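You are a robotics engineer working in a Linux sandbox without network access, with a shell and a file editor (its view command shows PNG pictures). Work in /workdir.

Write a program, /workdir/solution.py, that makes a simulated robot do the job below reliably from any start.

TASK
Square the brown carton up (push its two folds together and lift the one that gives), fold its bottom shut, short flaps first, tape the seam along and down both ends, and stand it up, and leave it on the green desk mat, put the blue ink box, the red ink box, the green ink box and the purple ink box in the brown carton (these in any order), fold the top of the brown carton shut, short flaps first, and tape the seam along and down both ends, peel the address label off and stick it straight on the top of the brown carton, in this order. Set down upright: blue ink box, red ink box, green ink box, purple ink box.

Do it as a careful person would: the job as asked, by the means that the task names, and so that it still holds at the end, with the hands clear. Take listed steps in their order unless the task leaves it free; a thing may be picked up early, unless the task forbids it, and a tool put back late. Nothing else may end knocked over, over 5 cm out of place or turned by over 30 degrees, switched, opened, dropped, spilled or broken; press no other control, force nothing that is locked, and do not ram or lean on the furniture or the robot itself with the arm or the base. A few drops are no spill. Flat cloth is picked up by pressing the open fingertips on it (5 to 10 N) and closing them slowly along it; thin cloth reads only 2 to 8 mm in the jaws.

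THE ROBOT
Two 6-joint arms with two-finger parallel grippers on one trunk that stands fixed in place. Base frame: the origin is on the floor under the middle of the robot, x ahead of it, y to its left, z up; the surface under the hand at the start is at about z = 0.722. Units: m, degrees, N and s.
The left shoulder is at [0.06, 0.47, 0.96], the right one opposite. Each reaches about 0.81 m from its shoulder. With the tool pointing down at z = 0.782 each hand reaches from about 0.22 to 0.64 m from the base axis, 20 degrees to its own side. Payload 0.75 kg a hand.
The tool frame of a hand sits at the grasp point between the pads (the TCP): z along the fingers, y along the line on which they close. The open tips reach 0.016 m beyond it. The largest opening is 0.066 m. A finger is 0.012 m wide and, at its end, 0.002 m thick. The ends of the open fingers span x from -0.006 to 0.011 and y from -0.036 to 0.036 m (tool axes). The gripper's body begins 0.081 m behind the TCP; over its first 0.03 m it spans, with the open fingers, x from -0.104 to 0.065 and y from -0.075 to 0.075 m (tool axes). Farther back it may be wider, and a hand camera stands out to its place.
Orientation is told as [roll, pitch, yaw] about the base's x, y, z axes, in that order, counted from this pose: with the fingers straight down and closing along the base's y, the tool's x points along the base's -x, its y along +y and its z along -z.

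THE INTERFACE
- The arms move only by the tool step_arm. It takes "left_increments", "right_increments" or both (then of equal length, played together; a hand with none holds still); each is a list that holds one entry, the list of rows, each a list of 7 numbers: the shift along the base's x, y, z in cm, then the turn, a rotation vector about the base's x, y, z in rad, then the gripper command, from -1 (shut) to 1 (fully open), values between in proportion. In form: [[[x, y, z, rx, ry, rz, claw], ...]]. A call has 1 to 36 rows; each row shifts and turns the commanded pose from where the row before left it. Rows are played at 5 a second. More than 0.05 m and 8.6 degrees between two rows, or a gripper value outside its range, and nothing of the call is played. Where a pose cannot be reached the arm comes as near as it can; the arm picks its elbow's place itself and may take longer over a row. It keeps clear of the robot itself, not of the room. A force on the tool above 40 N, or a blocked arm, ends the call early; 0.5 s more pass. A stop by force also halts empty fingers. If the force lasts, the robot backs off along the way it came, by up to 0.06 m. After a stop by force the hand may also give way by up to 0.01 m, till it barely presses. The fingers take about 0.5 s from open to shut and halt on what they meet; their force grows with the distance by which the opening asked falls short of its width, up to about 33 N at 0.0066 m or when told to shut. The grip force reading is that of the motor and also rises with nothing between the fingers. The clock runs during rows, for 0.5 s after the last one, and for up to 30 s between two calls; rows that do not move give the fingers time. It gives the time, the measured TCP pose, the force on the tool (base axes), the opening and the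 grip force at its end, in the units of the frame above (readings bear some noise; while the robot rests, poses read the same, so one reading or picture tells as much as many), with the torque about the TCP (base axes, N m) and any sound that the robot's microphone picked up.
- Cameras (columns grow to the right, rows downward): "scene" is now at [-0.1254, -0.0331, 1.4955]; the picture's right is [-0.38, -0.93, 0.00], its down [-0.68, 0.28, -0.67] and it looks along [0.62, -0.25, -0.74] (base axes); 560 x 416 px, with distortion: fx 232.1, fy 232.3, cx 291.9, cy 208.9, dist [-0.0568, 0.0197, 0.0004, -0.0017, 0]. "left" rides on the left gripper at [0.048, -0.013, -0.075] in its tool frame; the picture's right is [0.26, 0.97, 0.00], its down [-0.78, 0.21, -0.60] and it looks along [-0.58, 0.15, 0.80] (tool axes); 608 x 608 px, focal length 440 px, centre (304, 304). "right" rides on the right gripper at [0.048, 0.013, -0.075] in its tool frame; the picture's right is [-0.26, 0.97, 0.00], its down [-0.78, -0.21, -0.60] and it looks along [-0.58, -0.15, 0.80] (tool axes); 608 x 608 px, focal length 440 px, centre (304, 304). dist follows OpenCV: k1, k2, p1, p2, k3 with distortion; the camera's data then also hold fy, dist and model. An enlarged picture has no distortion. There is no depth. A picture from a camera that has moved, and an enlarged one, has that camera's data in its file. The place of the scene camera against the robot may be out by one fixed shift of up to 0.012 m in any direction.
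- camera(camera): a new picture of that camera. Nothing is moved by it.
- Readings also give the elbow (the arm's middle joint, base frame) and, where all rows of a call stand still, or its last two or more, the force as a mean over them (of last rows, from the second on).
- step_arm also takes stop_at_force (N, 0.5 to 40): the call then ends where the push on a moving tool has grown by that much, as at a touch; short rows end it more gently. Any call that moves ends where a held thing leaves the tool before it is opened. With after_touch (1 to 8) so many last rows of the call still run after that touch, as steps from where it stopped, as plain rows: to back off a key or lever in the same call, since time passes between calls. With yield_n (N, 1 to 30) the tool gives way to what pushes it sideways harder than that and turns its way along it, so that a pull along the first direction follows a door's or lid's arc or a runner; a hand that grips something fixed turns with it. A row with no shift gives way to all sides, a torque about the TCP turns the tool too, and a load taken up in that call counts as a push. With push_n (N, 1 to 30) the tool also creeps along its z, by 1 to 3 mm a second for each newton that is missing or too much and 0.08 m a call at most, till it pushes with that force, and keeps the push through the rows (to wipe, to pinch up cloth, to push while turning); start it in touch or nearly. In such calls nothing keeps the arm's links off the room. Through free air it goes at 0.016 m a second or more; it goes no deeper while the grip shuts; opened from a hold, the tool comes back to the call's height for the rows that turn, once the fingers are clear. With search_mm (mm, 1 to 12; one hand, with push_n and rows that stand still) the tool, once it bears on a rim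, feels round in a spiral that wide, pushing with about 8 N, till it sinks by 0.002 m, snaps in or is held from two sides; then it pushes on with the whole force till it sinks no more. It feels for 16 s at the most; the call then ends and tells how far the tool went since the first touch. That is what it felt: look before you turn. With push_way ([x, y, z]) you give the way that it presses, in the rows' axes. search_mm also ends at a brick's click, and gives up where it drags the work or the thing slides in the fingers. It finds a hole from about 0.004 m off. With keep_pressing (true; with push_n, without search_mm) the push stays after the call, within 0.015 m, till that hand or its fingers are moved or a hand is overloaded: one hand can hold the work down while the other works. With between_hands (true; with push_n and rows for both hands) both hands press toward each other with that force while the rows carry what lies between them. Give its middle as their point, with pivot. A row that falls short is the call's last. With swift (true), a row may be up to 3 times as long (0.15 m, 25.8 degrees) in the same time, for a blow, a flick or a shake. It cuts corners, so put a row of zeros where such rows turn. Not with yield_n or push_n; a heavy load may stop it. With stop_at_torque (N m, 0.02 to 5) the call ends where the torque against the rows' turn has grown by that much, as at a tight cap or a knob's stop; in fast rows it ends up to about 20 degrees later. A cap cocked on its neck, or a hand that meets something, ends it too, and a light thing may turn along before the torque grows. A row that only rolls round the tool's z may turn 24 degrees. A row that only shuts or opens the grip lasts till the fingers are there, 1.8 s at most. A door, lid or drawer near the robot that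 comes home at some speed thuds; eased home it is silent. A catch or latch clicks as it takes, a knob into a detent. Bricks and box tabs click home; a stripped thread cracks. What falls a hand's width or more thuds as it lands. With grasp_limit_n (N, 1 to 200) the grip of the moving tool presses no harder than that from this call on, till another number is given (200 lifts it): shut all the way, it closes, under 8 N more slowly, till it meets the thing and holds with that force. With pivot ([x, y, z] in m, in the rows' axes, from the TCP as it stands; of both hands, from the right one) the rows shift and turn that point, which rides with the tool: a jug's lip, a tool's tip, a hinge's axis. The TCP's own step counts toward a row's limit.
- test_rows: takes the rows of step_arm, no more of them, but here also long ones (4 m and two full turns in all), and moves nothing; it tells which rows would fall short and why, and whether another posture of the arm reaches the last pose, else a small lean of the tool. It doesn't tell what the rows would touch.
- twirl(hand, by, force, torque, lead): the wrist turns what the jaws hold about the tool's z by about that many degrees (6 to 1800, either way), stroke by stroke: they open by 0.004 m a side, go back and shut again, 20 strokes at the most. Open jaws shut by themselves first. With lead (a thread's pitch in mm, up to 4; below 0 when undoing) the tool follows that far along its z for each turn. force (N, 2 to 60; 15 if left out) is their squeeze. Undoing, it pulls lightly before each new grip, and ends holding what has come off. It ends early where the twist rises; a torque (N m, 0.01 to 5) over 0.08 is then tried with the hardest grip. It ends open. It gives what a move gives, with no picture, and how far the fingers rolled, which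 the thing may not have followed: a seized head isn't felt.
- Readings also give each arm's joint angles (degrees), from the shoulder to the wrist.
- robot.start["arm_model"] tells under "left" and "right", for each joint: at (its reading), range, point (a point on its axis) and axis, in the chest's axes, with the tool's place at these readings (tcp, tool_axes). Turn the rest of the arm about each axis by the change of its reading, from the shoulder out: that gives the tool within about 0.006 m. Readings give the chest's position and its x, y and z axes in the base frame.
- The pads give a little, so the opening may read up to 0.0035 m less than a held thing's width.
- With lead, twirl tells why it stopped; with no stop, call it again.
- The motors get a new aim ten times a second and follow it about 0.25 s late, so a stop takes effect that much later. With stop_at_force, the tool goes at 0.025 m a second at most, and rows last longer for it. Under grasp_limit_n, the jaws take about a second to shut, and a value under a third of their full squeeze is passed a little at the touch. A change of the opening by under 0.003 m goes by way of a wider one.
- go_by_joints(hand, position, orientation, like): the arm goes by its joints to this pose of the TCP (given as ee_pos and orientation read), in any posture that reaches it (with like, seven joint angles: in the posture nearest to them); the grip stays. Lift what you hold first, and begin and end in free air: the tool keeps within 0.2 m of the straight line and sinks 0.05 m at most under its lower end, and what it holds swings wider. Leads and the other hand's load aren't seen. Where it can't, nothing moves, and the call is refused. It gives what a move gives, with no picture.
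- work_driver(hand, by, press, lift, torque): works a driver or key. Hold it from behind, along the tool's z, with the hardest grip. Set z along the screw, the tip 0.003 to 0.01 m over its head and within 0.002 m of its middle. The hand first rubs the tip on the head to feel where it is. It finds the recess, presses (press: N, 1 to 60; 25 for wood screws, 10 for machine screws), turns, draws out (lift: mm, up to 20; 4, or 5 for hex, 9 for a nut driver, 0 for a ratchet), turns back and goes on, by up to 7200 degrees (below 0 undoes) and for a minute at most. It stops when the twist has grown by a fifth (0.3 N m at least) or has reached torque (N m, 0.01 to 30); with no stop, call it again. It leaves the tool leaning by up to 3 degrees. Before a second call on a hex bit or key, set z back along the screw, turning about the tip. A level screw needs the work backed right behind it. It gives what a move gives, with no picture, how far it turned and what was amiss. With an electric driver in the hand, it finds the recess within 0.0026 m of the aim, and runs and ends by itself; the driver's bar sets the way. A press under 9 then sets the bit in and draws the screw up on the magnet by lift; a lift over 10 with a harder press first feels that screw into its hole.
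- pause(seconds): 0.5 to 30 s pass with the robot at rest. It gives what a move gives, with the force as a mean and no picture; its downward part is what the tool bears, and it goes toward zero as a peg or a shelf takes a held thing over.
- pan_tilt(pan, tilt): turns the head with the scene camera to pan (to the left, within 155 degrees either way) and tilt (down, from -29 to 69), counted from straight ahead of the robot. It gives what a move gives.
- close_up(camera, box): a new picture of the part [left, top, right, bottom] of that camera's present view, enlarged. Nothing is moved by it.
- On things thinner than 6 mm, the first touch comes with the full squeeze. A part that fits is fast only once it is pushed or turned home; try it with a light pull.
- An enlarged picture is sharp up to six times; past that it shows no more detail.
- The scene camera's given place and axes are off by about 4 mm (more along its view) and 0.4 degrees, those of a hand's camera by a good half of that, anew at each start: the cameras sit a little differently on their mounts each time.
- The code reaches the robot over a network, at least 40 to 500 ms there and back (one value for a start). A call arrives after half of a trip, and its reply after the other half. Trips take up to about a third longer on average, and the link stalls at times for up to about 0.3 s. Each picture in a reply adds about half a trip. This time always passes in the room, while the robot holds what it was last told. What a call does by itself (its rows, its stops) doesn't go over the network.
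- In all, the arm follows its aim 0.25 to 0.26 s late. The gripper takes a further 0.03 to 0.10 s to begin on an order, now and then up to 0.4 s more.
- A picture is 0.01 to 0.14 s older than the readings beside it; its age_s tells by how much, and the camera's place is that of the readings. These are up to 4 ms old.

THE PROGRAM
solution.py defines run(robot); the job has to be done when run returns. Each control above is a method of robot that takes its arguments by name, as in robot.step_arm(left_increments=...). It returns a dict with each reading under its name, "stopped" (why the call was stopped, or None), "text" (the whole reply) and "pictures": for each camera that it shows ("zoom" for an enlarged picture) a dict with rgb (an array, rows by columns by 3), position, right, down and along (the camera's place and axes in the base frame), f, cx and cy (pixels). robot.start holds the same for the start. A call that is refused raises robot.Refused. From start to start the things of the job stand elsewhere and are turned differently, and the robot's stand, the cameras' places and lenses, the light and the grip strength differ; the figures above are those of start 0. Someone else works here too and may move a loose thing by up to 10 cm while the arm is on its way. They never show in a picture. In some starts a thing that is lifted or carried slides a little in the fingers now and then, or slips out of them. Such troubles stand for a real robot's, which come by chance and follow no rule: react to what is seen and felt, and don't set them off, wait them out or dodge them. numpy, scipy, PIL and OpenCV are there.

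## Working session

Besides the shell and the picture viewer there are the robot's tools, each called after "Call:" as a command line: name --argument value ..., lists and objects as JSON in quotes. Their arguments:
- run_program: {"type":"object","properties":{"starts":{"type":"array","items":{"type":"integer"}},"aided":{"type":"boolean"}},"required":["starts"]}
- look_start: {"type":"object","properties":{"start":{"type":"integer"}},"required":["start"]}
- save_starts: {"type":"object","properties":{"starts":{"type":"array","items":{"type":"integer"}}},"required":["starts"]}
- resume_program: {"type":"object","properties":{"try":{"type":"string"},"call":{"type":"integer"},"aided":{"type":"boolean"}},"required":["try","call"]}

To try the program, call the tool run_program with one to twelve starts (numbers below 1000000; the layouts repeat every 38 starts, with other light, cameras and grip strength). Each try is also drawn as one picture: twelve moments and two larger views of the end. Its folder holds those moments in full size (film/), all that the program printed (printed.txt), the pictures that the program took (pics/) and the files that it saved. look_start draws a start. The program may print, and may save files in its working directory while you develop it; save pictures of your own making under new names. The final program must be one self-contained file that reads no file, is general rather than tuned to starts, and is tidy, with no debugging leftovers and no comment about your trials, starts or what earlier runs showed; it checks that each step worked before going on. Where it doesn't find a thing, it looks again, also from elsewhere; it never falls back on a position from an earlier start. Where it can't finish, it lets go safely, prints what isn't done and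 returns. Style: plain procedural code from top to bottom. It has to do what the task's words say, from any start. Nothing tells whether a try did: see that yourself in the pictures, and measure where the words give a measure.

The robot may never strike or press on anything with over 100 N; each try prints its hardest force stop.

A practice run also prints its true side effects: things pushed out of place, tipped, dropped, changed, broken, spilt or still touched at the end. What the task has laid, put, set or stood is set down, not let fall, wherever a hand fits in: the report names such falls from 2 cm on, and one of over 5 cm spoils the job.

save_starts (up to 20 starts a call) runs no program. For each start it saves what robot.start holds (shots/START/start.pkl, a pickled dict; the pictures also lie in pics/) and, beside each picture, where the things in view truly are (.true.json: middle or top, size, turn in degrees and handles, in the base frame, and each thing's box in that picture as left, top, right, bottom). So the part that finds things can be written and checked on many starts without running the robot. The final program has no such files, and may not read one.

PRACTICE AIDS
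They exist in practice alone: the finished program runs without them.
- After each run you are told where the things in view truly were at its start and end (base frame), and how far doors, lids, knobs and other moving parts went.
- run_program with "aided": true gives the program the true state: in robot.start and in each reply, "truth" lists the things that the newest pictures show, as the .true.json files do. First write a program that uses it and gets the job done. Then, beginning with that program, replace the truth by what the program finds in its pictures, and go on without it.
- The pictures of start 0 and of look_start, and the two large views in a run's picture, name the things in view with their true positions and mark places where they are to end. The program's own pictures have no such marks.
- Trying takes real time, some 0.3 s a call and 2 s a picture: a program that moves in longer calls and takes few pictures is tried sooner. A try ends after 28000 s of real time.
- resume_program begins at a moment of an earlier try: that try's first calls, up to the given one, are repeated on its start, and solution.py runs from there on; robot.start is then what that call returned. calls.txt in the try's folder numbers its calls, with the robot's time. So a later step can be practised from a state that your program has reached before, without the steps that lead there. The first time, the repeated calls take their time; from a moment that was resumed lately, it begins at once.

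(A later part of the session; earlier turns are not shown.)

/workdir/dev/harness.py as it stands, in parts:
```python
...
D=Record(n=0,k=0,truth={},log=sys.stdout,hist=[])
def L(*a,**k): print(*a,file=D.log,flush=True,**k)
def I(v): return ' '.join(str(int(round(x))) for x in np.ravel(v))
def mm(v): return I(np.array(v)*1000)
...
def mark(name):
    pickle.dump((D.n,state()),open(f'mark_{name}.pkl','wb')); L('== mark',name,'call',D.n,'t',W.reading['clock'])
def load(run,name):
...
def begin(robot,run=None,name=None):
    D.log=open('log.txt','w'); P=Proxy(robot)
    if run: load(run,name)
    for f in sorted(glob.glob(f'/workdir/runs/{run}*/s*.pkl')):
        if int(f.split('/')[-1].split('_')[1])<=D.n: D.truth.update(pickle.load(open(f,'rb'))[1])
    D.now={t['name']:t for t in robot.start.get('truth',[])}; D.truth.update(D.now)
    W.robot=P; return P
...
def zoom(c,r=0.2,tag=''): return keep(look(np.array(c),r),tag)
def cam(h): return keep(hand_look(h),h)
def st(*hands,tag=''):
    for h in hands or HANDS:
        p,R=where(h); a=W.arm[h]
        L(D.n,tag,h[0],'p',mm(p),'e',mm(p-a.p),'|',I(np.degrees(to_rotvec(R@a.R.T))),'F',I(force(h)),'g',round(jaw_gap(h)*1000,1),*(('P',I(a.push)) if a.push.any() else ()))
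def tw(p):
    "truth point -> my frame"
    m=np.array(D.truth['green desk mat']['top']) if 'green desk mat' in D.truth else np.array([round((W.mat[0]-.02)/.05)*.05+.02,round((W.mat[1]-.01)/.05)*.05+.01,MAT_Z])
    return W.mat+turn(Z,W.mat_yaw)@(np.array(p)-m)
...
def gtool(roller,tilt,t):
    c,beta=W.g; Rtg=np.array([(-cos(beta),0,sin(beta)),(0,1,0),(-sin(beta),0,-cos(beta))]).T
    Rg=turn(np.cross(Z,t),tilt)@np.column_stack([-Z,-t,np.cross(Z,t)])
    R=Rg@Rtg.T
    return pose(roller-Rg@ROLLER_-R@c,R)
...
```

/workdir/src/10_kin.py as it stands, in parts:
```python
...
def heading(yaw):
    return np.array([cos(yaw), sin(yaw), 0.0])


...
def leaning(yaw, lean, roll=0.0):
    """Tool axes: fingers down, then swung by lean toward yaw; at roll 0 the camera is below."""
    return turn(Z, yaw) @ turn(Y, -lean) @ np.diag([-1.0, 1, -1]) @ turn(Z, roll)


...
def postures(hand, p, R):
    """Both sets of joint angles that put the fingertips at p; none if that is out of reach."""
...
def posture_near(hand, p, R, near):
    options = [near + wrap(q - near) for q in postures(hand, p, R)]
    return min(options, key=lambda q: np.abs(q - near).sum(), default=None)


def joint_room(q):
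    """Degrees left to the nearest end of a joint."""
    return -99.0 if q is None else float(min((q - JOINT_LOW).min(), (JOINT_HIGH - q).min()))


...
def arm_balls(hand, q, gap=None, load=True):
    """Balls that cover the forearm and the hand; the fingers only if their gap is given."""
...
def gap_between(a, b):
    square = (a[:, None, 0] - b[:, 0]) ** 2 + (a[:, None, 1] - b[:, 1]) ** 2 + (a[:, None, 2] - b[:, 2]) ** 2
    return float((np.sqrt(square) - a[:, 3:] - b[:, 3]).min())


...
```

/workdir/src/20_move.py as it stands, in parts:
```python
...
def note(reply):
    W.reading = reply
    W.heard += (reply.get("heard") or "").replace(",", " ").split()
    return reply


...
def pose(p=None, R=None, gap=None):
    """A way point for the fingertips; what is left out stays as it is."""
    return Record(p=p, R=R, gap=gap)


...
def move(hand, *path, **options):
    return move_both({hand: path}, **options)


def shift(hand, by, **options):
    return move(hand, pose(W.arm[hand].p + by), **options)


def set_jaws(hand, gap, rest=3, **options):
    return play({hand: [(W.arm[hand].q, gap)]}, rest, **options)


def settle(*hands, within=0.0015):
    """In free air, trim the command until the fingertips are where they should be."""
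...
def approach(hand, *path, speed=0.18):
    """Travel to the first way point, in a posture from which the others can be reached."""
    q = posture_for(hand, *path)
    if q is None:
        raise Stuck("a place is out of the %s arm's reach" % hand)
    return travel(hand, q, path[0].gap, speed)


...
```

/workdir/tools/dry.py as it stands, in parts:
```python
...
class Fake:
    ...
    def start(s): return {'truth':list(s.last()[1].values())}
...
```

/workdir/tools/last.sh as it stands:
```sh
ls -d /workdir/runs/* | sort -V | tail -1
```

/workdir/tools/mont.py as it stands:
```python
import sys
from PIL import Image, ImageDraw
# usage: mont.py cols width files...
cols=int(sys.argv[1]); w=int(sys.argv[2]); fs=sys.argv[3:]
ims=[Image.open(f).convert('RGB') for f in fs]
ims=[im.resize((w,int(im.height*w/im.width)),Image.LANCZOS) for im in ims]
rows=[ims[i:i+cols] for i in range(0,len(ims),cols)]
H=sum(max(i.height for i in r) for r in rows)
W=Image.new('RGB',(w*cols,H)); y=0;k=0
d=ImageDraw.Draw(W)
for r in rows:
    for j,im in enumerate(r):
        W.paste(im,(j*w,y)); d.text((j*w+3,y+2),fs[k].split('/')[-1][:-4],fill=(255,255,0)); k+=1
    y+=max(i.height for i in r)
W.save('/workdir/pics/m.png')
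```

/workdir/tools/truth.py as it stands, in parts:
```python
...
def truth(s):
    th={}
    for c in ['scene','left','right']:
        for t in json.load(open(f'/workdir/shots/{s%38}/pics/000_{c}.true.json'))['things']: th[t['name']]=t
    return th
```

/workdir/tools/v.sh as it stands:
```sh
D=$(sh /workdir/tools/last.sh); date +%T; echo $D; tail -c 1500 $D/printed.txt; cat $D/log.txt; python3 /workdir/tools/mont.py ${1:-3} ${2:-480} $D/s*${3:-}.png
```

```bash
cd /workdir && sh tools/v.sh 3 440
```

```text
04:41:59
/workdir/runs/043_start18
241  r p 429 -203 1110 e 2 -4 1 | 0 0 -1 F 0 0 2 g 21.8
   roller 6 -8 12 tilt 1 axis 1 -2 G -51 19 13 beta 34 twist 1
  !! 242 step_arm heard: rip
243  r p 430 -204 1110 e 3 -4 1 | 0 -1 -1 F 1 -1 6 g 21.8 P 0 0 -7
   roller 8 -9 12 tilt 0 axis 1 -2 G -51 19 14 beta 34 twist 0
  !! 244 step_arm heard: snap
248  r p 423 -315 976 e -1 -2 1 | 1 0 -1 F -6 -9 -3 g 21.8 P 0 7 0
   roller -14 -5 -81 tilt -30 axis 2 -1 G -51 21 13 beta 34 twist 1
-75 0.0221; -70 0.0221; -65 0.0221; -60 0.0222; -55 0.0222;   !! 254 step_arm heard: rip
-50 0.0222; -45 0.0222; -40 0.0222; -35 0.0222;   !! 258 step_arm heard: rip
-30 0.0222; -25 0.0222; -20 0.0222; -15 0.0222; -10 0.0222; 263  r p 422 -310 1044 e -3 4 -2 | 2 1 -1 F 3 -4 -9 g 22.2 P 0 7 0
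   roller -12 -1 -15 tilt -29 axis 2 0 G -50 22 13 beta 34 twist 3
  !! 265 step_arm heard: snap
   B 412 -76 848 yaw -91.1 up [  0   0 -90] skew 88.4 bb90 fb90 lb90 rb90
```

View /workdir/pics/m.png

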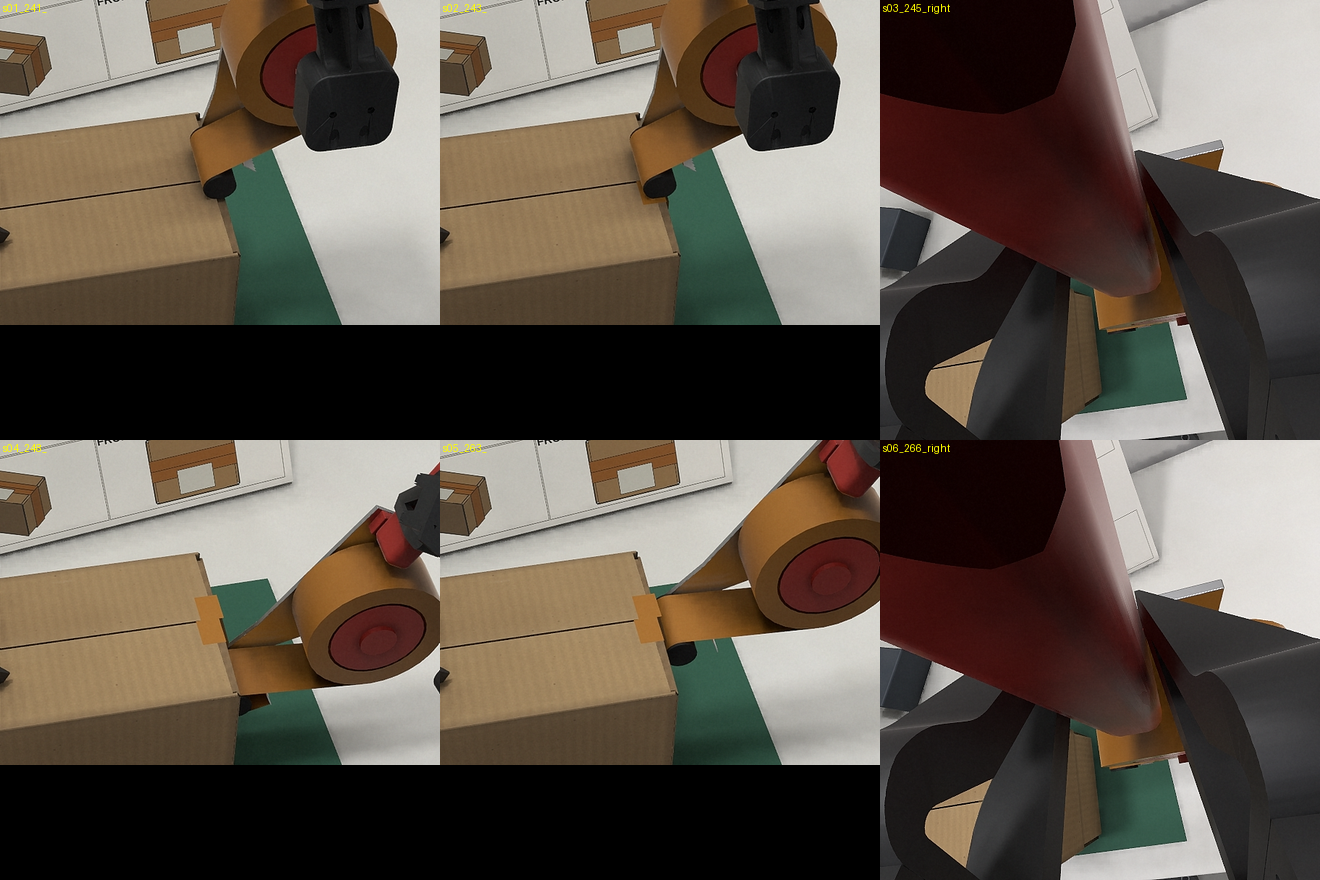

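```bash
cd /workdir
cat tools/truth.py; python3 - <<'E'
import sys; sys.path.insert(0,'tools')
from truth import truth
import numpy as np
rows=[]
for s in range(38):
    T=truth(s); m=np.array(T['green desk mat']['top'][:2]) if 'green desk mat' in T else None
    f=lambda k:(' '.join('%d'%round(100*x) for x in (np.array(T[k]['centre'][:2]))) if k in T else '-')
    rows.append((tuple(m) if m is not None else (0,0),s,f('brown carton'),T.get('brown carton',{}).get('yaw'),f('red tape gun'),f('address label'),T.get('address label',{}).get('yaw'),[f(c+' ink box') for c in('blue','red','green','purple')]))
for r in sorted(rows): print(*[round(100*x) for x in r[0]],'s',r[1],'C',r[2],r[3],'G',r[4],'L',r[5],r[6],'|',','.join(r[7]))
E
```

```text
import json,numpy as np
def truth(s):
    th={}
    for c in ['scene','left','right']:
        for t in json.load(open(f'/workdir/shots/{s%38}/pics/000_{c}.true.json'))['things']: th[t['name']]=t
    return th
37 -19 s 8 C 39 -21 -110.0 G - L 47 12 -88.0 | 24 9,29 16,40 4,38 12
42 -24 s 21 C - None G - L 50 4 -93.0 | 50 -8,28 7,29 -12,40 3
42 -24 s 26 C 37 -27 -93.0 G - L 51 9 -90.0 | 32 7,28 14,40 3,40 11
42 -19 s 0 C 43 -19 -82.0 G - L 51 14 -103.0 | 33 8,26 17,40 8,36 16
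42 -19 s 3 C 39 -14 -97.0 G - L 56 13 -122.0 | 28 7,30 14,39 7,37 14
42 -19 s 7 C 44 -15 -83.0 G - L 51 13 -95.0 | 34 3,32 14,41 3,39 16
42 -19 s 9 C 42 -12 -90.0 G - L 51 11 -90.0 | 31 6,31 12,38 3,38 14
42 -19 s 17 C 41 -12 -70.0 G - L 55 13 -108.0 | 30 9,39 6,47 12,37 19
42 -19 s 22 C 46 -13 -116.0 G - L 50 11 -90.0 | 28 7,27 18,36 6,41 13
42 -19 s 31 C 41 -15 -59.0 G - L 56 10 -102.0 | 34 8,30 17,42 5,46 14
42 -19 s 35 C - None G 49 -51 L 53 11 -97.0 | 33 15,43 5,34 3,40 17
42 -19 s 36 C 47 -20 -100.0 G - L 49 14 -104.0 | 32 4,28 14,58 0,40 9
42 -14 s 5 C 45 -15 -104.0 G - L 53 19 -89.0 | 29 18,39 11,57 2,42 19
42 -14 s 6 C 41 -9 -84.0 G - L 58 17 -96.0 | 30 8,31 18,49 8,51 17
42 -9 s 1 C - None G - L 54 22 -78.0 | 28 14,30 22,45 16,41 26
42 -9 s 12 C - None G - L 53 22 -82.0 | 37 18,29 17,58 3,33 27
42 -9 s 14 C 36 -8 -82.0 G - L 50 22 -85.0 | 37 22,29 21,28 14,44 22
42 -9 s 24 C 43 -9 -78.0 G - L 54 22 -80.0 | 33 16,44 20,41 13,55 11
42 -9 s 27 C 45 -4 -108.0 G - L 58 23 -107.0 | 29 10,35 25,45 20,43 29
42 -9 s 28 C 45 -2 -97.0 G - L 53 23 -86.0 | 30 15,30 25,47 16,40 25
42 -9 s 37 C 45 -3 -91.0 G - L 60 20 -67.0 | 49 22,36 18,43 15,42 27
47 -24 s 4 C 51 -20 -72.0 G - L 55 5 -100.0 | 36 0,33 10,46 2,41 12
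47 -24 s 19 C 46 -20 -87.0 G - L 55 7 -94.0 | 31 2,37 11,45 5,44 12
47 -24 s 29 C - None G - L 61 6 -88.0 | 31 -6,37 11,43 3,34 -14
47 -24 s 30 C 49 -17 -97.0 G - L 61 4 -84.0 | 45 -2,37 13,41 6,49 7
47 -19 s 33 C 45 -19 -88.0 G - L 63 11 -100.0 | 34 1,38 16,50 3,51 12
47 -14 s 2 C 46 -7 -90.0 G - L 56 16 -90.0 | 31 4,32 22,47 13,45 24
47 -14 s 10 C - None G - L 61 19 -96.0 | 31 12,40 16,52 9,50 19
47 -14 s 13 C 40 -12 -92.0 G - L 64 14 -81.0 | 32 9,36 16,47 10,55 17
47 -14 s 15 C 47 -12 -75.0 G - L 63 18 -94.0 | 35 6,37 16,46 10,52 18
47 -14 s 16 C 44 -8 -100.0 G - L 66 15 -103.0 | 33 12,36 21,51 13,44 17
47 -14 s 20 C 42 -14 -91.0 G - L 58 14 -93.0 | 37 8,36 15,44 11,46 20
47 -14 s 23 C 43 -13 -75.0 G - L 57 16 -106.0 | 39 12,32 16,58 3,48 21
47 -14 s 32 C 46 -7 -90.0 G - L 56 16 -90.0 | 30 6,34 24,40 9,46 22
47 -9 s 18 C 47 -8 -96.0 G - L 63 22 -110.0 | 38 17,36 25,51 18,45 26
52 -24 s 11 C 53 -28 -119.0 G - L 61 6 -104.0 | 45 -2,52 4,37 3,47 12
52 -24 s 34 C 54 -21 -117.0 G - L 61 4 -100.0 | 42 5,48 13,36 -8,50 4
52 -9 s 25 C 50 -5 -84.0 G - L 63 20 -69.0 | 38 19,42 27,51 16,52 23
```

```bash
cd /workdir && cat > /tmp/feas.py <<'E'
import sys; sys.path.insert(0,'/workdir/dev')
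from harness import *
load('037','near'); W.g=(np.array([-.051,.019,.012]), 33)
for a in W.arm.values(): a.error=NO_ERROR
def room(h,path):
    best=(-99,None)
    for q in postures(h,path[0].p,path[0].R):
        qs=[]; m=99
        for w in path:
            q=posture_near(h,w.p,w.R,q)
            if q is None: m=-99; break
            qs.append(q); m=min(m,joint_room(q),abs(q[4])-12,(q[2]-30)/2)
        if m>best[0]: best=(m,qs)
    return best
for cx,cy in ((.40,-.09),(.40,-.14),(.40,-.18),(.44,-.09),(.44,-.14),(.48,-.09),(.48,-.14)):
  for a in (-30,-40,-50,-60,-70):
    out=[]
    for top in (.908,.841):
        c=np.array([cx,cy,top]); u=heading(a); t=-u; E=c+.1037*u
        at=lambda s,z,tilt: gtool(E+s*t+z*Z,tilt,t)
        first=[max(room('right',[at(-.035,-.05,k),at(-.012,.02,k),at(.02,.02,0)])[0],-9) for k in (-10,-30)]
        m,qs=room('right',[at(.02,.02,0),at(.1,.012,10),at(.2,.012,35),at(.22,0,55),at(.22,-.055,55),at(.24,.03,55)])
        best=(-99,)
        if qs:
          W.arm['right'].gap=.022
          B=[arm_balls('right',q,.022) for q in qs[2:]]
          for yaw in range(-110,-19,15):
            for lean in (30,45,60):
              for s in (0,.04):
                ml,ql=room('left',[pose(c+s*u,leaning(yaw,lean,0))])
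                if ml>2:
                    g=min(gap_between(arm_balls('left',ql[0],.066),b) for b in B)
                    if g>best[0]: best=(g,yaw,lean,s)
        out.append(f"1st {I(first)} run {m:.0f} hold {best[0]*1000:.0f} {best[1:]}")
    print(cx,cy,a,' | '.join(out))
E
python3 /tmp/feas.py
```

```text
0.4 -0.09 -30 1st 21 12 run -64 hold 71 (-95, 60, 0.04) | 1st 23 16 run 3 hold 71 (-95, 60, 0.04)
0.4 -0.09 -40 1st 22 22 run -56 hold 56 (-95, 60, 0.04) | 1st 13 13 run -66 hold 56 (-95, 60, 0.04)
0.4 -0.09 -50 1st 10 10 run -48 hold 21 (-110, 60, 0) | 1st 4 4 run -60 hold 20 (-110, 60, 0)
0.4 -0.09 -60 1st -9 -9 run -99 hold -99000 () | 1st -9 4 run -99 hold -99000 ()
0.4 -0.09 -70 1st -9 -9 run -99 hold -99000 () | 1st -8 13 run -99 hold -99000 ()
0.4 -0.14 -30 1st 23 13 run -69 hold 48 (-80, 60, 0.04) | 1st 28 17 run 6 hold 71 (-95, 60, 0.04)
0.4 -0.14 -40 1st 26 23 run -63 hold 37 (-95, 60, 0) | 1st 17 17 run -74 hold 37 (-95, 60, 0)
0.4 -0.14 -50 1st 18 18 run -55 hold 20 (-95, 60, 0) | 1st 7 7 run -65 hold 18 (-95, 60, 0)
0.4 -0.14 -60 1st -5 -5 run -5 hold -31 (-95, 60, 0) | 1st -5 -5 run -5 hold -39 (-80, 45, 0)
0.4 -0.14 -70 1st -9 -9 run -99 hold -99000 () | 1st -9 8 run -99 hold -99000 ()
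0.4 -0.18 -30 1st 24 13 run -72 hold 48 (-95, 60, 0) | 1st 29 17 run 10 hold 48 (-95, 60, 0)
0.4 -0.18 -40 1st 30 23 run -67 hold 37 (-95, 60, 0) | 1st 22 22 run 1 hold 37 (-95, 60, 0)
0.4 -0.18 -50 1st 21 21 run -61 hold 26 (-95, 60, 0) | 1st 12 12 run -71 hold 27 (-95, 60, 0)
0.4 -0.18 -60 1st 10 10 run -55 hold -29 (-95, 60, 0) | 1st 3 3 run -66 hold -22 (-95, 60, 0)
0.4 -0.18 -70 1st -9 -9 run -99 hold -99000 () | 1st -9 4 run 2 hold -29 (-95, 60, 0)
0.44 -0.09 -30 1st 14 -3 run -64 hold 71 (-95, 60, 0.04) | 1st 20 6 run 6 hold 71 (-95, 60, 0.04)
0.44 -0.09 -40 1st 22 15 run -55 hold 54 (-95, 60, 0.04) | 1st 16 16 run -66 hold 53 (-110, 60, 0)
0.44 -0.09 -50 1st 16 16 run -45 hold 11 (-110, 60, 0) | 1st 7 7 run -57 hold 9 (-110, 60, 0)
0.44 -0.09 -60 1st -9 -9 run -99 hold -99000 () | 1st -9 -9 run -99 hold -99000 ()
0.44 -0.09 -70 1st -9 -9 run -99 hold -99000 () | 1st -7 11 run -99 hold -99000 ()
0.44 -0.14 -30 1st 16 0 run -69 hold 48 (-80, 60, 0.04) | 1st 22 7 run 9 hold 48 (-80, 60, 0.04)
0.44 -0.14 -40 1st 24 16 run -62 hold 37 (-95, 60, 0) | 1st 20 20 run -74 hold 37 (-95, 60, 0)
0.44 -0.14 -50 1st 20 20 run -54 hold 9 (-95, 60, 0) | 1st 10 10 run -64 hold 9 (-95, 60, 0)
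0.44 -0.14 -60 1st 2 2 run -48 hold -30 (-80, 45, 0) | 1st 3 3 run -60 hold -30 (-80, 60, 0.04)
0.44 -0.14 -70 1st -9 -9 run -99 hold -99000 () | 1st -9 6 run -99 hold -99000 ()
0.48 -0.09 -30 1st 3 -9 run -64 hold 48 (-80, 60, 0.04) | 1st 12 -9 run 10 hold 48 (-80, 60, 0.04)
0.48 -0.09 -40 1st 15 5 run -54 hold 37 (-95, 60, 0) | 1st 20 11 run -65 hold 37 (-95, 60, 0)
0.48 -0.09 -50 1st 19 19 run -44 hold -8 (-95, 60, 0) | 1st 10 10 run -53 hold -15 (-95, 60, 0)
0.48 -0.09 -60 1st -6 -6 run -99 hold -99000 () | 1st -7 -7 run -99 hold -99000 ()
0.48 -0.09 -70 1st -9 -9 run -99 hold -99000 () | 1st -9 9 run -99 hold -99000 ()
0.48 -0.14 -30 1st 7 -9 run -70 hold 32 (-80, 60, 0) | 1st 14 -9 run 13 hold 32 (-80, 60, 0)
0.48 -0.14 -40 1st 17 6 run -62 hold 19 (-80, 60, 0) | 1st 23 12 run 4 hold 19 (-80, 60, 0)
0.48 -0.14 -50 1st 23 19 run -53 hold -22 (-80, 60, 0) | 1st 13 13 run -63 hold -23 (-80, 60, 0)
0.48 -0.14 -60 1st 8 8 run -44 hold -39 (-80, 60, 0) | 1st 5 5 run -56 hold -27 (-80, 60, 0)
0.48 -0.14 -70 1st -9 -9 run -99 hold -99000 () | 1st -9 5 run -99 hold -99000 ()
```

```bash
cd /workdir && cat > /tmp/feas2.py <<'E'
exec(open('/tmp/feas.py').read().split('for cx,cy')[0])
for beta,cg in ((33,[-.051,.019,.012]),(5,[-.047,.019,-.013])):
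 W.g=(np.array(cg),beta)
 for cx,cy,a,top in ((.42,-.12,-30,.908),(.42,-.12,-30,.841),(.42,-.12,-15,.908)):
    c=np.array([cx,cy,top]); u=heading(a); t=-u; E=c+.1037*u
    at=lambda s,z,tilt: gtool(E+s*t+z*Z,tilt,t)
    path=[at(-.035,-.05,-15),at(.02,.02,0),at(.1,.012,10),at(.15,.012,20),at(.2,.012,35),at(.22,0,50),at(.22,-.055,50)]
    q=(postures('right',path[0].p,path[0].R) or postures('right',path[1].p,path[1].R))[0]; print(beta,cx,cy,a,top)
    o=[]
    for w in path:
        q2=posture_near('right',w.p,w.R,q)
        if q2 is not None: q=q2; o.append(I(q))
    print('  ',' | '.join(o))
E
python3 /tmp/feas2.py; python3 - <<'E'
import pickle
s=pickle.load(open('/workdir/shots/0/start.pkl','rb'))
print([j['range'] for j in s['arm_model']['right']['joints']] if 'joints' in s['arm_model']['right'] else s['arm_model']['right'])
E
```

```text
33 0.42 -0.12 -30 0.908
   10 31 68 58 60 117 | 22 9 83 45 47 122 | 40 -3 100 25 29 138 | 57 -7 106 -21 24 181 | 79 -2 107 -65 39 220 | 91 8 106 -81 53 230 | 91 13 111 -89 52 242
33 0.42 -0.12 -30 0.841
   10 34 75 64 55 106 | 22 11 93 55 39 109 | 40 0 110 41 18 121 | 57 -3 115 -42 12 203 | 79 2 115 -82 35 240 | 91 14 112 -91 52 245 | 91 21 114 -98 53 257
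33 0.42 -0.12 -15 0.908
   13 54 25 55 81 127 | 21 20 67 50 62 114 | 33 0 96 47 42 109 | 48 -10 110 30 25 122 | 73 -15 120 -52 21 199 | 90 -9 126 -91 39 233 | 90 -3 132 -105 40 252
5 0.42 -0.12 -30 0.908
   8 29 91 106 56 72 | 19 9 104 108 44 62 | 34 -2 119 129 32 34 | 50 -6 125 160 25 -3 | 70 -5 127 206 30 -57 | 82 4 126 219 44 -79 | 82 12 129 213 53 -70
5 0.42 -0.12 -30 0.841
   8 36 93 111 59 62 | 19 15 110 118 48 47 | 34 5 125 141 42 18 | 50 2 131 167 39 -10 | 70 4 132 199 44 -48 | 82 14 130 212 55 -69 | 82 24 130 209 64 -62
5 0.42 -0.12 -15 0.908
   11 43 65 93 65 87 | 17 19 89 95 58 72 | 27 3 112 107 49 50 | 39 -6 125 119 40 30 | 58 -13 135 153 31 -12 | 74 -9 141 184 39 -53 | 74 2 145 183 53 -52
{'at': [51.94, 16.56, 0.0, 69.29, 0.09, 95.05, 51.54], 'range': [[-175.0, 175.0], [-104.0, 70.0], [0.0, 0.0], [2.0, 178.0], [-175.0, 175.0], [-105.0, 126.0], [-175.0, 175.0]], 'point': [[0.06, -0.47, -0.048], [0.06, -0.47, 0.0], [0.06, -0.47, 0.0], [0.1479, -0.3577, 0.2706], [0.2709, -0.2007, 0.2851], [0.3324, -0.1221, 0.2923], [0.3312, -0.1233, 0.1876]], 'axis': [[0.0, 0.0, 1.0], [-0.7874, 0.6165, 0.0], [0.0, 0.0, 0.0], [-0.7874, 0.6165, 0.0], [0.6149, 0.7853, 0.0724], [-0.7874, 0.6164, 0.0015], [-0.0109, -0.0114, -0.9999]], 'slides': [False, False, False, False, False, False, False], 'tcp': [0.3303, -0.1244, 0.0926], 'tool_axes': [[-0.9999, -0.0063, 0.0101], [-0.0064, 0.9999, -0.0113], [-0.0101, -0.0114, -0.9999]]}
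```

```bash
cd /workdir
python3 - <<'E'
import sys; sys.path.insert(0,'tools')
from truth import truth
for s in (18,0,11): 
    T=truth(s)
    for k in T:
        if 'label' in k or 'inside' in k: print({a:b for a,b in T[k].items() if a!='box'})
E
cat > solution.py <<'E'
import sys; sys.path.insert(0,'/workdir/dev')
from harness import *
def run(robot):
    P=begin(robot,'012','cal'); h='left'
    c=tw([0.629,0.224,0.795]); f=heading(-20)
    zoom(c+0.03*f-0.02*Z,0.1)
    approach(h,pose(c-0.1*f+0.05*Z,leaning(-20,45,180),OPEN)); note(P.pause(seconds=.5)); cam(h)
    approach(h,pose(c-0.075*f+0.0*Z,leaning(-20,68,90),0.03)); note(P.pause(seconds=.5)); cam(h); st(h)
    zoom(c-0.02*f,0.12)
    mark('label')
E
python3 tools/dry.py | tail -3
```

```text
{'name': 'brown carton inside', 'top': [0.423, -0.08, 0.795], 'size': [0.188, 0.128], 'yaw': -96.0}
{'name': 'address label', 'centre': [0.629, 0.224, 0.795], 'size': [0.055, 0.085, 0.0], 'yaw': -110.0, 'tilt': 0, 'foot_top_z': [0.794, 0.796]}
{'name': 'brown carton inside', 'top': [0.376, -0.192, 0.795], 'size': [0.188, 0.128], 'yaw': -82.0}
{'name': 'address label', 'centre': [0.506, 0.139, 0.795], 'size': [0.055, 0.085, 0.0], 'yaw': -103.0, 'tilt': 0, 'foot_top_z': [0.794, 0.796]}
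{'name': 'label feeder', 'centre': [0.545, 0.13, 0.757], 'size': [0.12, 0.118, 0.075], 'yaw': -103.0, 'tilt': 0, 'foot_top_z': [0.72, 0.795]}
{'name': 'brown carton inside', 'top': [0.491, -0.25, 0.795], 'size': [0.188, 0.128], 'yaw': -119.0}
{'name': 'address label', 'centre': [0.612, 0.061, 0.795], 'size': [0.055, 0.085, 0.0], 'yaw': -104.0, 'tilt': 0, 'foot_top_z': [0.794, 0.796]}
{'name': 'label feeder', 'centre': [0.651, 0.052, 0.757], 'size': [0.12, 0.118, 0.075], 'yaw': -104.0, 'tilt': 0, 'foot_top_z': [0.72, 0.795]}Traceback (most recent call last):
  File "/workdir/tools/dry.py", line 27, in <module>
    runpy.run_path('/workdir/solution.py')['run'](Fake()); print('dry ok, calls',H.D.n)
    ~~~~~~~~~~~~~~~~~~~~~~~~~~~~~~~~~~~~~~~~~~~~~^^^^^^^^
  File "/workdir/solution.py", line 7, in run
    approach(h,pose(c-0.1*f+0.05*Z,leaning(-20,45,180),OPEN)); note(P.pause(seconds=.5)); cam(h)
    ~~~~~~~~^^^^^^^^^^^^^^^^^^^^^^^^^^^^^^^^^^^^^^^^^^^^^^^^^
  File "/workdir/src/20_move.py", line 250, in approach
    raise Stuck("a place is out of the %s arm's reach" % hand)
harness.Stuck: a place is out of the left arm's reach
```

Call:
resume_program --try "012_start18" --call 58 --aided true

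```text
start 18: the program crashed; ended at 119 s after 1 calls; force stops 0; side effects: none; picture: runs/044_start18/film.png
truly, at the start (base frame, m): brown carton middle [0.472, -0.085, 0.724], turned -96.0 degrees; green desk mat top [0.47, -0.09, 0.722], turned -90.0 degrees; blue ink box middle [0.378, 0.166, 0.751], turned 46.0 degrees; brown carton inside top [0.423, -0.08, 0.795], turned -96.0 degrees; red ink box middle [0.362, 0.252, 0.751], turned -64.0 degrees; green ink box middle [0.514, 0.183, 0.751], turned -73.0 degrees; purple ink box middle [0.451, 0.26, 0.751], turned 61.0 degrees; address label middle [0.629, 0.224, 0.795], turned -110.0 degrees; brown carton left bottom flap middle [0.389, -0.046, 0.73], turned to 0.0 degrees (shut 90.0, open 0.0); brown carton front bottom flap middle [0.382, -0.076, 0.724], turned to 0.0 degrees (shut 90.0, open 0.0); brown carton left wall middle [0.476, -0.056, 0.73], turned to 2.0 degrees (shut 90.0, open 0.0); brown carton back bottom flap middle [0.367, -0.215, 0.733], turned to 0.0 degrees (shut 90.0, open 0.0); brown carton back wall middle [0.457, -0.225, 0.733], turned to 178.0 degrees (shut 90.0, open 0.0); brown carton left top flap middle [0.563, -0.065, 0.73], turned to 0.0 degrees (shut 90.0, open 0.0); brown carton front top flap middle [0.563, -0.095, 0.724], turned to 0.0 degrees (shut 90.0, open 0.0); brown carton back top flap middle [0.548, -0.234, 0.733], turned to 0.0 degrees (shut 90.0, open 0.0)
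truly, at the end (base frame, m): brown carton middle [0.472, -0.085, 0.724], turned -96.0 degrees; green desk mat top [0.47, -0.09, 0.722], turned -90.0 degrees; blue ink box middle [0.378, 0.166, 0.751], turned 46.0 degrees; brown carton inside top [0.423, -0.08, 0.795], turned -96.0 degrees; red ink box middle [0.362, 0.252, 0.751], turned -64.0 degrees; green ink box middle [0.514, 0.183, 0.751], turned -73.0 degrees; purple ink box middle [0.451, 0.26, 0.751], turned 61.0 degrees; address label middle [0.629, 0.224, 0.795], turned -110.0 degrees
truly, parts that move: brown carton left bottom flap turns from 90 (shut) to 0 (open) degrees: 0 at the start, 0 to 0 on the way, 0 at the end; brown carton front bottom flap turns from 90 (shut) to 0 (open) degrees: 0 at the start, 0 to 0 on the way, 0 at the end; brown carton left wall turns from 90 (shut) to 0 (open) degrees: 2 at the start, 2 to 2 on the way, 2 at the end; brown carton back bottom flap turns from 90 (shut) to 0 (open) degrees: 0 at the start, 0 to 0 on the way, 0 at the end; brown carton back wall turns from 90 (shut) to 0 (open) degrees: 178 at the start, 178 to 178 on the way, 178 at the end; brown carton left top flap turns from 90 (shut) to 0 (open) degrees: 0 at the start, 0 to 0 on the way, 0 at the end; brown carton front top flap turns from 90 (shut) to 0 (open) degrees: 0 at the start, 0 to 0 on the way, 0 at the end; brown carton back top flap turns from 90 (shut) to 0 (open) degrees: 0 at the start, 0 to 0 on the way, 0 at the end
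Traceback (most recent call last):
  File "solution.py", line 7, in run
    approach(h,pose(c-0.1*f+0.05*Z,leaning(-20,45,180),OPEN)); note(P.pause(seconds=.5)); cam(h)
    ~~~~~~~~^^^^^^^^^^^^^^^^^^^^^^^^^^^^^^^^^^^^^^^^^^^^^^^^^
  File "/workdir/src/20_move.py", line 250, in approach
    raise Stuck("a place is out of the %s arm's reach" % hand)
harness.Stuck: a place is out of the left arm's reach
```

```bash
cd /workdir && sh tools/v.sh 4 450
```

```text
04:47:08
/workdir/runs/044_start18
Traceback (most recent call last):
  File "solution.py", line 7, in run
    approach(h,pose(c-0.1*f+0.05*Z,leaning(-20,45,180),OPEN)); note(P.pause(seconds=.5)); cam(h)
    ~~~~~~~~^^^^^^^^^^^^^^^^^^^^^^^^^^^^^^^^^^^^^^^^^^^^^^^^^
  File "/workdir/src/20_move.py", line 250, in approach
    raise Stuck("a place is out of the %s arm's reach" % hand)
harness.Stuck: a place is out of the left arm's reach
```

```bash
cd /workdir && cat > solution.py <<'E'
import sys; sys.path.insert(0,'/workdir/dev')
from harness import *
def run(robot):
    P=begin(robot,'012','cal'); h='left'
    c=tw([0.629,0.224,0.795]); f=heading(-20)
    zoom(c+0.03*f-0.02*Z,0.1)
    p=tw([0.451,0.26,0.77]); R=leaning(-29,0,0)
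    approach(h,pose(p+0.06*Z,R,OPEN)); move(h,pose(p)); set_jaws(h,0,grasp_limit_n=12); st(h)
    move(h,pose(p+0.08*Z),pose(p+[-.03,.15,.08]),pose(p+[-.03,.15,0.001]),rest=1); set_jaws(h,OPEN,grasp_limit_n=200); shift(h,0.1*Z)
    R=leaning(-20,72,90)
    approach(h,pose(c-0.075*f+0.08*Z,R,0.03),pose(c-0.075*f)); move(h,pose(c-0.06*f)); settle(h); cam(h); st(h)
    zoom(c-0.02*f,0.1)
    mark('label')
    def lk():
        zoom(W.arm[h].p+0.02*f,0.09); cam(h); st(h); t=D.now.get('address label'); L(t and (mm(tw(t['centre'])),t['yaw'],t['tilt'],t['foot_top_z']))
    move(h,pose(c-0.032*f),speed=0.03,rest=1); set_jaws(h,0); lk(); mark('pinch')
    for i in range(4):
        shift(h,-0.02*f+0.002*Z,speed=0.02,rest=1); lk()
    shift(h,0.08*Z,rest=1); lk()
    mark('peeled')
E
python3 tools/dry.py | tail -3
```

```text
dry ok, calls 88
```

Call:
resume_program --try "012_start18" --call 58 --aided true

```text
start 18: the program ran to its end; ended at 162 s after 31 calls; force stops 0; side effects: wp ink purple on the floor; wp label is still touched; wp ink purple was dropped, not set down; purple ink box was let fall 72 cm into its place; picture: runs/045_start18/film.png
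truly, at the start (base frame, m): brown carton middle [0.472, -0.085, 0.724], turned -96.0 degrees; green desk mat top [0.47, -0.09, 0.722], turned -90.0 degrees; blue ink box middle [0.378, 0.166, 0.751], turned 46.0 degrees; brown carton inside top [0.423, -0.08, 0.795], turned -96.0 degrees; red ink box middle [0.362, 0.252, 0.751], turned -64.0 degrees; green ink box middle [0.514, 0.183, 0.751], turned -73.0 degrees; purple ink box middle [0.451, 0.26, 0.751], turned 61.0 degrees; address label middle [0.629, 0.224, 0.795], turned -110.0 degrees; brown carton left bottom flap middle [0.389, -0.046, 0.73], turned to 0.0 degrees (shut 90.0, open 0.0); brown carton front bottom flap middle [0.382, -0.076, 0.724], turned to 0.0 degrees (shut 90.0, open 0.0); brown carton left wall middle [0.476, -0.056, 0.73], turned to 2.0 degrees (shut 90.0, open 0.0); brown carton back bottom flap middle [0.367, -0.215, 0.733], turned to 0.0 degrees (shut 90.0, open 0.0); brown carton back wall middle [0.457, -0.225, 0.733], turned to 178.0 degrees (shut 90.0, open 0.0); brown carton left top flap middle [0.563, -0.065, 0.73], turned to 0.0 degrees (shut 90.0, open 0.0); brown carton front top flap middle [0.563, -0.095, 0.724], turned to 0.0 degrees (shut 90.0, open 0.0); brown carton back top flap middle [0.548, -0.234, 0.733], turned to 0.0 degrees (shut 90.0, open 0.0)
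truly, at the end (base frame, m): green desk mat top [0.47, -0.09, 0.722], turned -90.0 degrees; blue ink box middle [0.378, 0.166, 0.751], turned 46.0 degrees; brown carton inside top [0.423, -0.08, 0.795], turned -96.0 degrees; red ink box middle [0.362, 0.252, 0.751], turned -64.0 degrees; green ink box middle [0.514, 0.183, 0.751], turned -73.0 degrees; address label middle [0.552, 0.253, 0.863], turned -110.0 degrees; label feeder middle [0.667, 0.21, 0.757], turned -110.0 degrees; brown carton left wall middle [0.476, -0.056, 0.73], turned to 2.0 degrees (shut 90.0, open 0.0); brown carton left top flap middle [0.563, -0.065, 0.73], turned to 0.0 degrees (shut 90.0, open 0.0); brown carton left bottom flap middle [0.389, -0.046, 0.73], turned to 0.0 degrees (shut 90.0, open 0.0); brown carton front bottom flap middle [0.382, -0.076, 0.724], turned to 0.0 degrees (shut 90.0, open 0.0)
truly, parts that move: brown carton left bottom flap turns from 90 (shut) to 0 (open) degrees: 0 at the start, 0 to 0 on the way, 0 at the end; brown carton front bottom flap turns from 90 (shut) to 0 (open) degrees: 0 at the start, 0 to 0 on the way, 0 at the end; brown carton left wall turns from 90 (shut) to 0 (open) degrees: 2 at the start, 2 to 2 on the way, 2 at the end; brown carton back bottom flap turns from 90 (shut) to 0 (open) degrees: 0 at the start, 0 to 0 on the way, 0 at the end; brown carton back wall turns from 90 (shut) to 0 (open) degrees: 178 at the start, 178 to 178 on the way, 178 at the end; brown carton left top flap turns from 90 (shut) to 0 (open) degrees: 0 at the start, 0 to 0 on the way, 0 at the end; brown carton front top flap turns from 90 (shut) to 0 (open) degrees: 0 at the start, 0 to 0 on the way, 0 at the end; brown carton back top flap turns from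 90 (shut) to 0 (open) degrees: 0 at the start, 0 to 0 on the way, 0 at the end
```

```bash
cd /workdir && sh tools/v.sh 4 400 _; D=$(sh tools/last.sh); python3 tools/mont.py 4 400 $D/s*_.png $D/s0[25]*left.png $D/s1[15]*left.png
```

```text
04:48:51
/workdir/runs/045_start18
62  l p 450 260 770 e -1 1 0 | 0 0 0 F -1 1 4 g 41.8
  !! 64 step_arm heard: thud
69  l p 572 242 795 e 0 -1 0 | 0 0 -1 F -5 2 4 g 29.8
== mark label call 70 t 142.8
74  l p 602 231 804 e 4 -3 9 | 0 -1 -1 F -10 4 12 g 0.2
('630 221 799', -111.0, 0, [0.795, 0.803])
== mark pinch call 74 t 147.1
77  l p 582 241 797 e 2 0 0 | 0 0 0 F 6 -3 -7 g 0.2
('608 232 800', -111.0, 27, [0.787, 0.813])
80  l p 563 248 799 e 2 1 0 | 0 0 0 F 5 -2 -7 g 0.0
('592 237 795', -111.0, 8, [0.789, 0.8])
83  l p 545 254 801 e 3 -1 0 | 0 0 0 F 4 -2 -7 g 0.0
('574 244 795', -110.0, 1, [0.79, 0.8])
86  l p 526 261 802 e 3 0 -1 | 0 0 0 F 4 -2 -8 g 0.2
('552 252 785', -110.0, 25, [0.768, 0.803])
89  l p 524 261 880 e 1 0 -3 | 0 0 0 F 4 -2 -7 g 0.2
('552 252 863', -110.0, 26, [0.846, 0.88])
== mark peeled call 89 t 161.3
```

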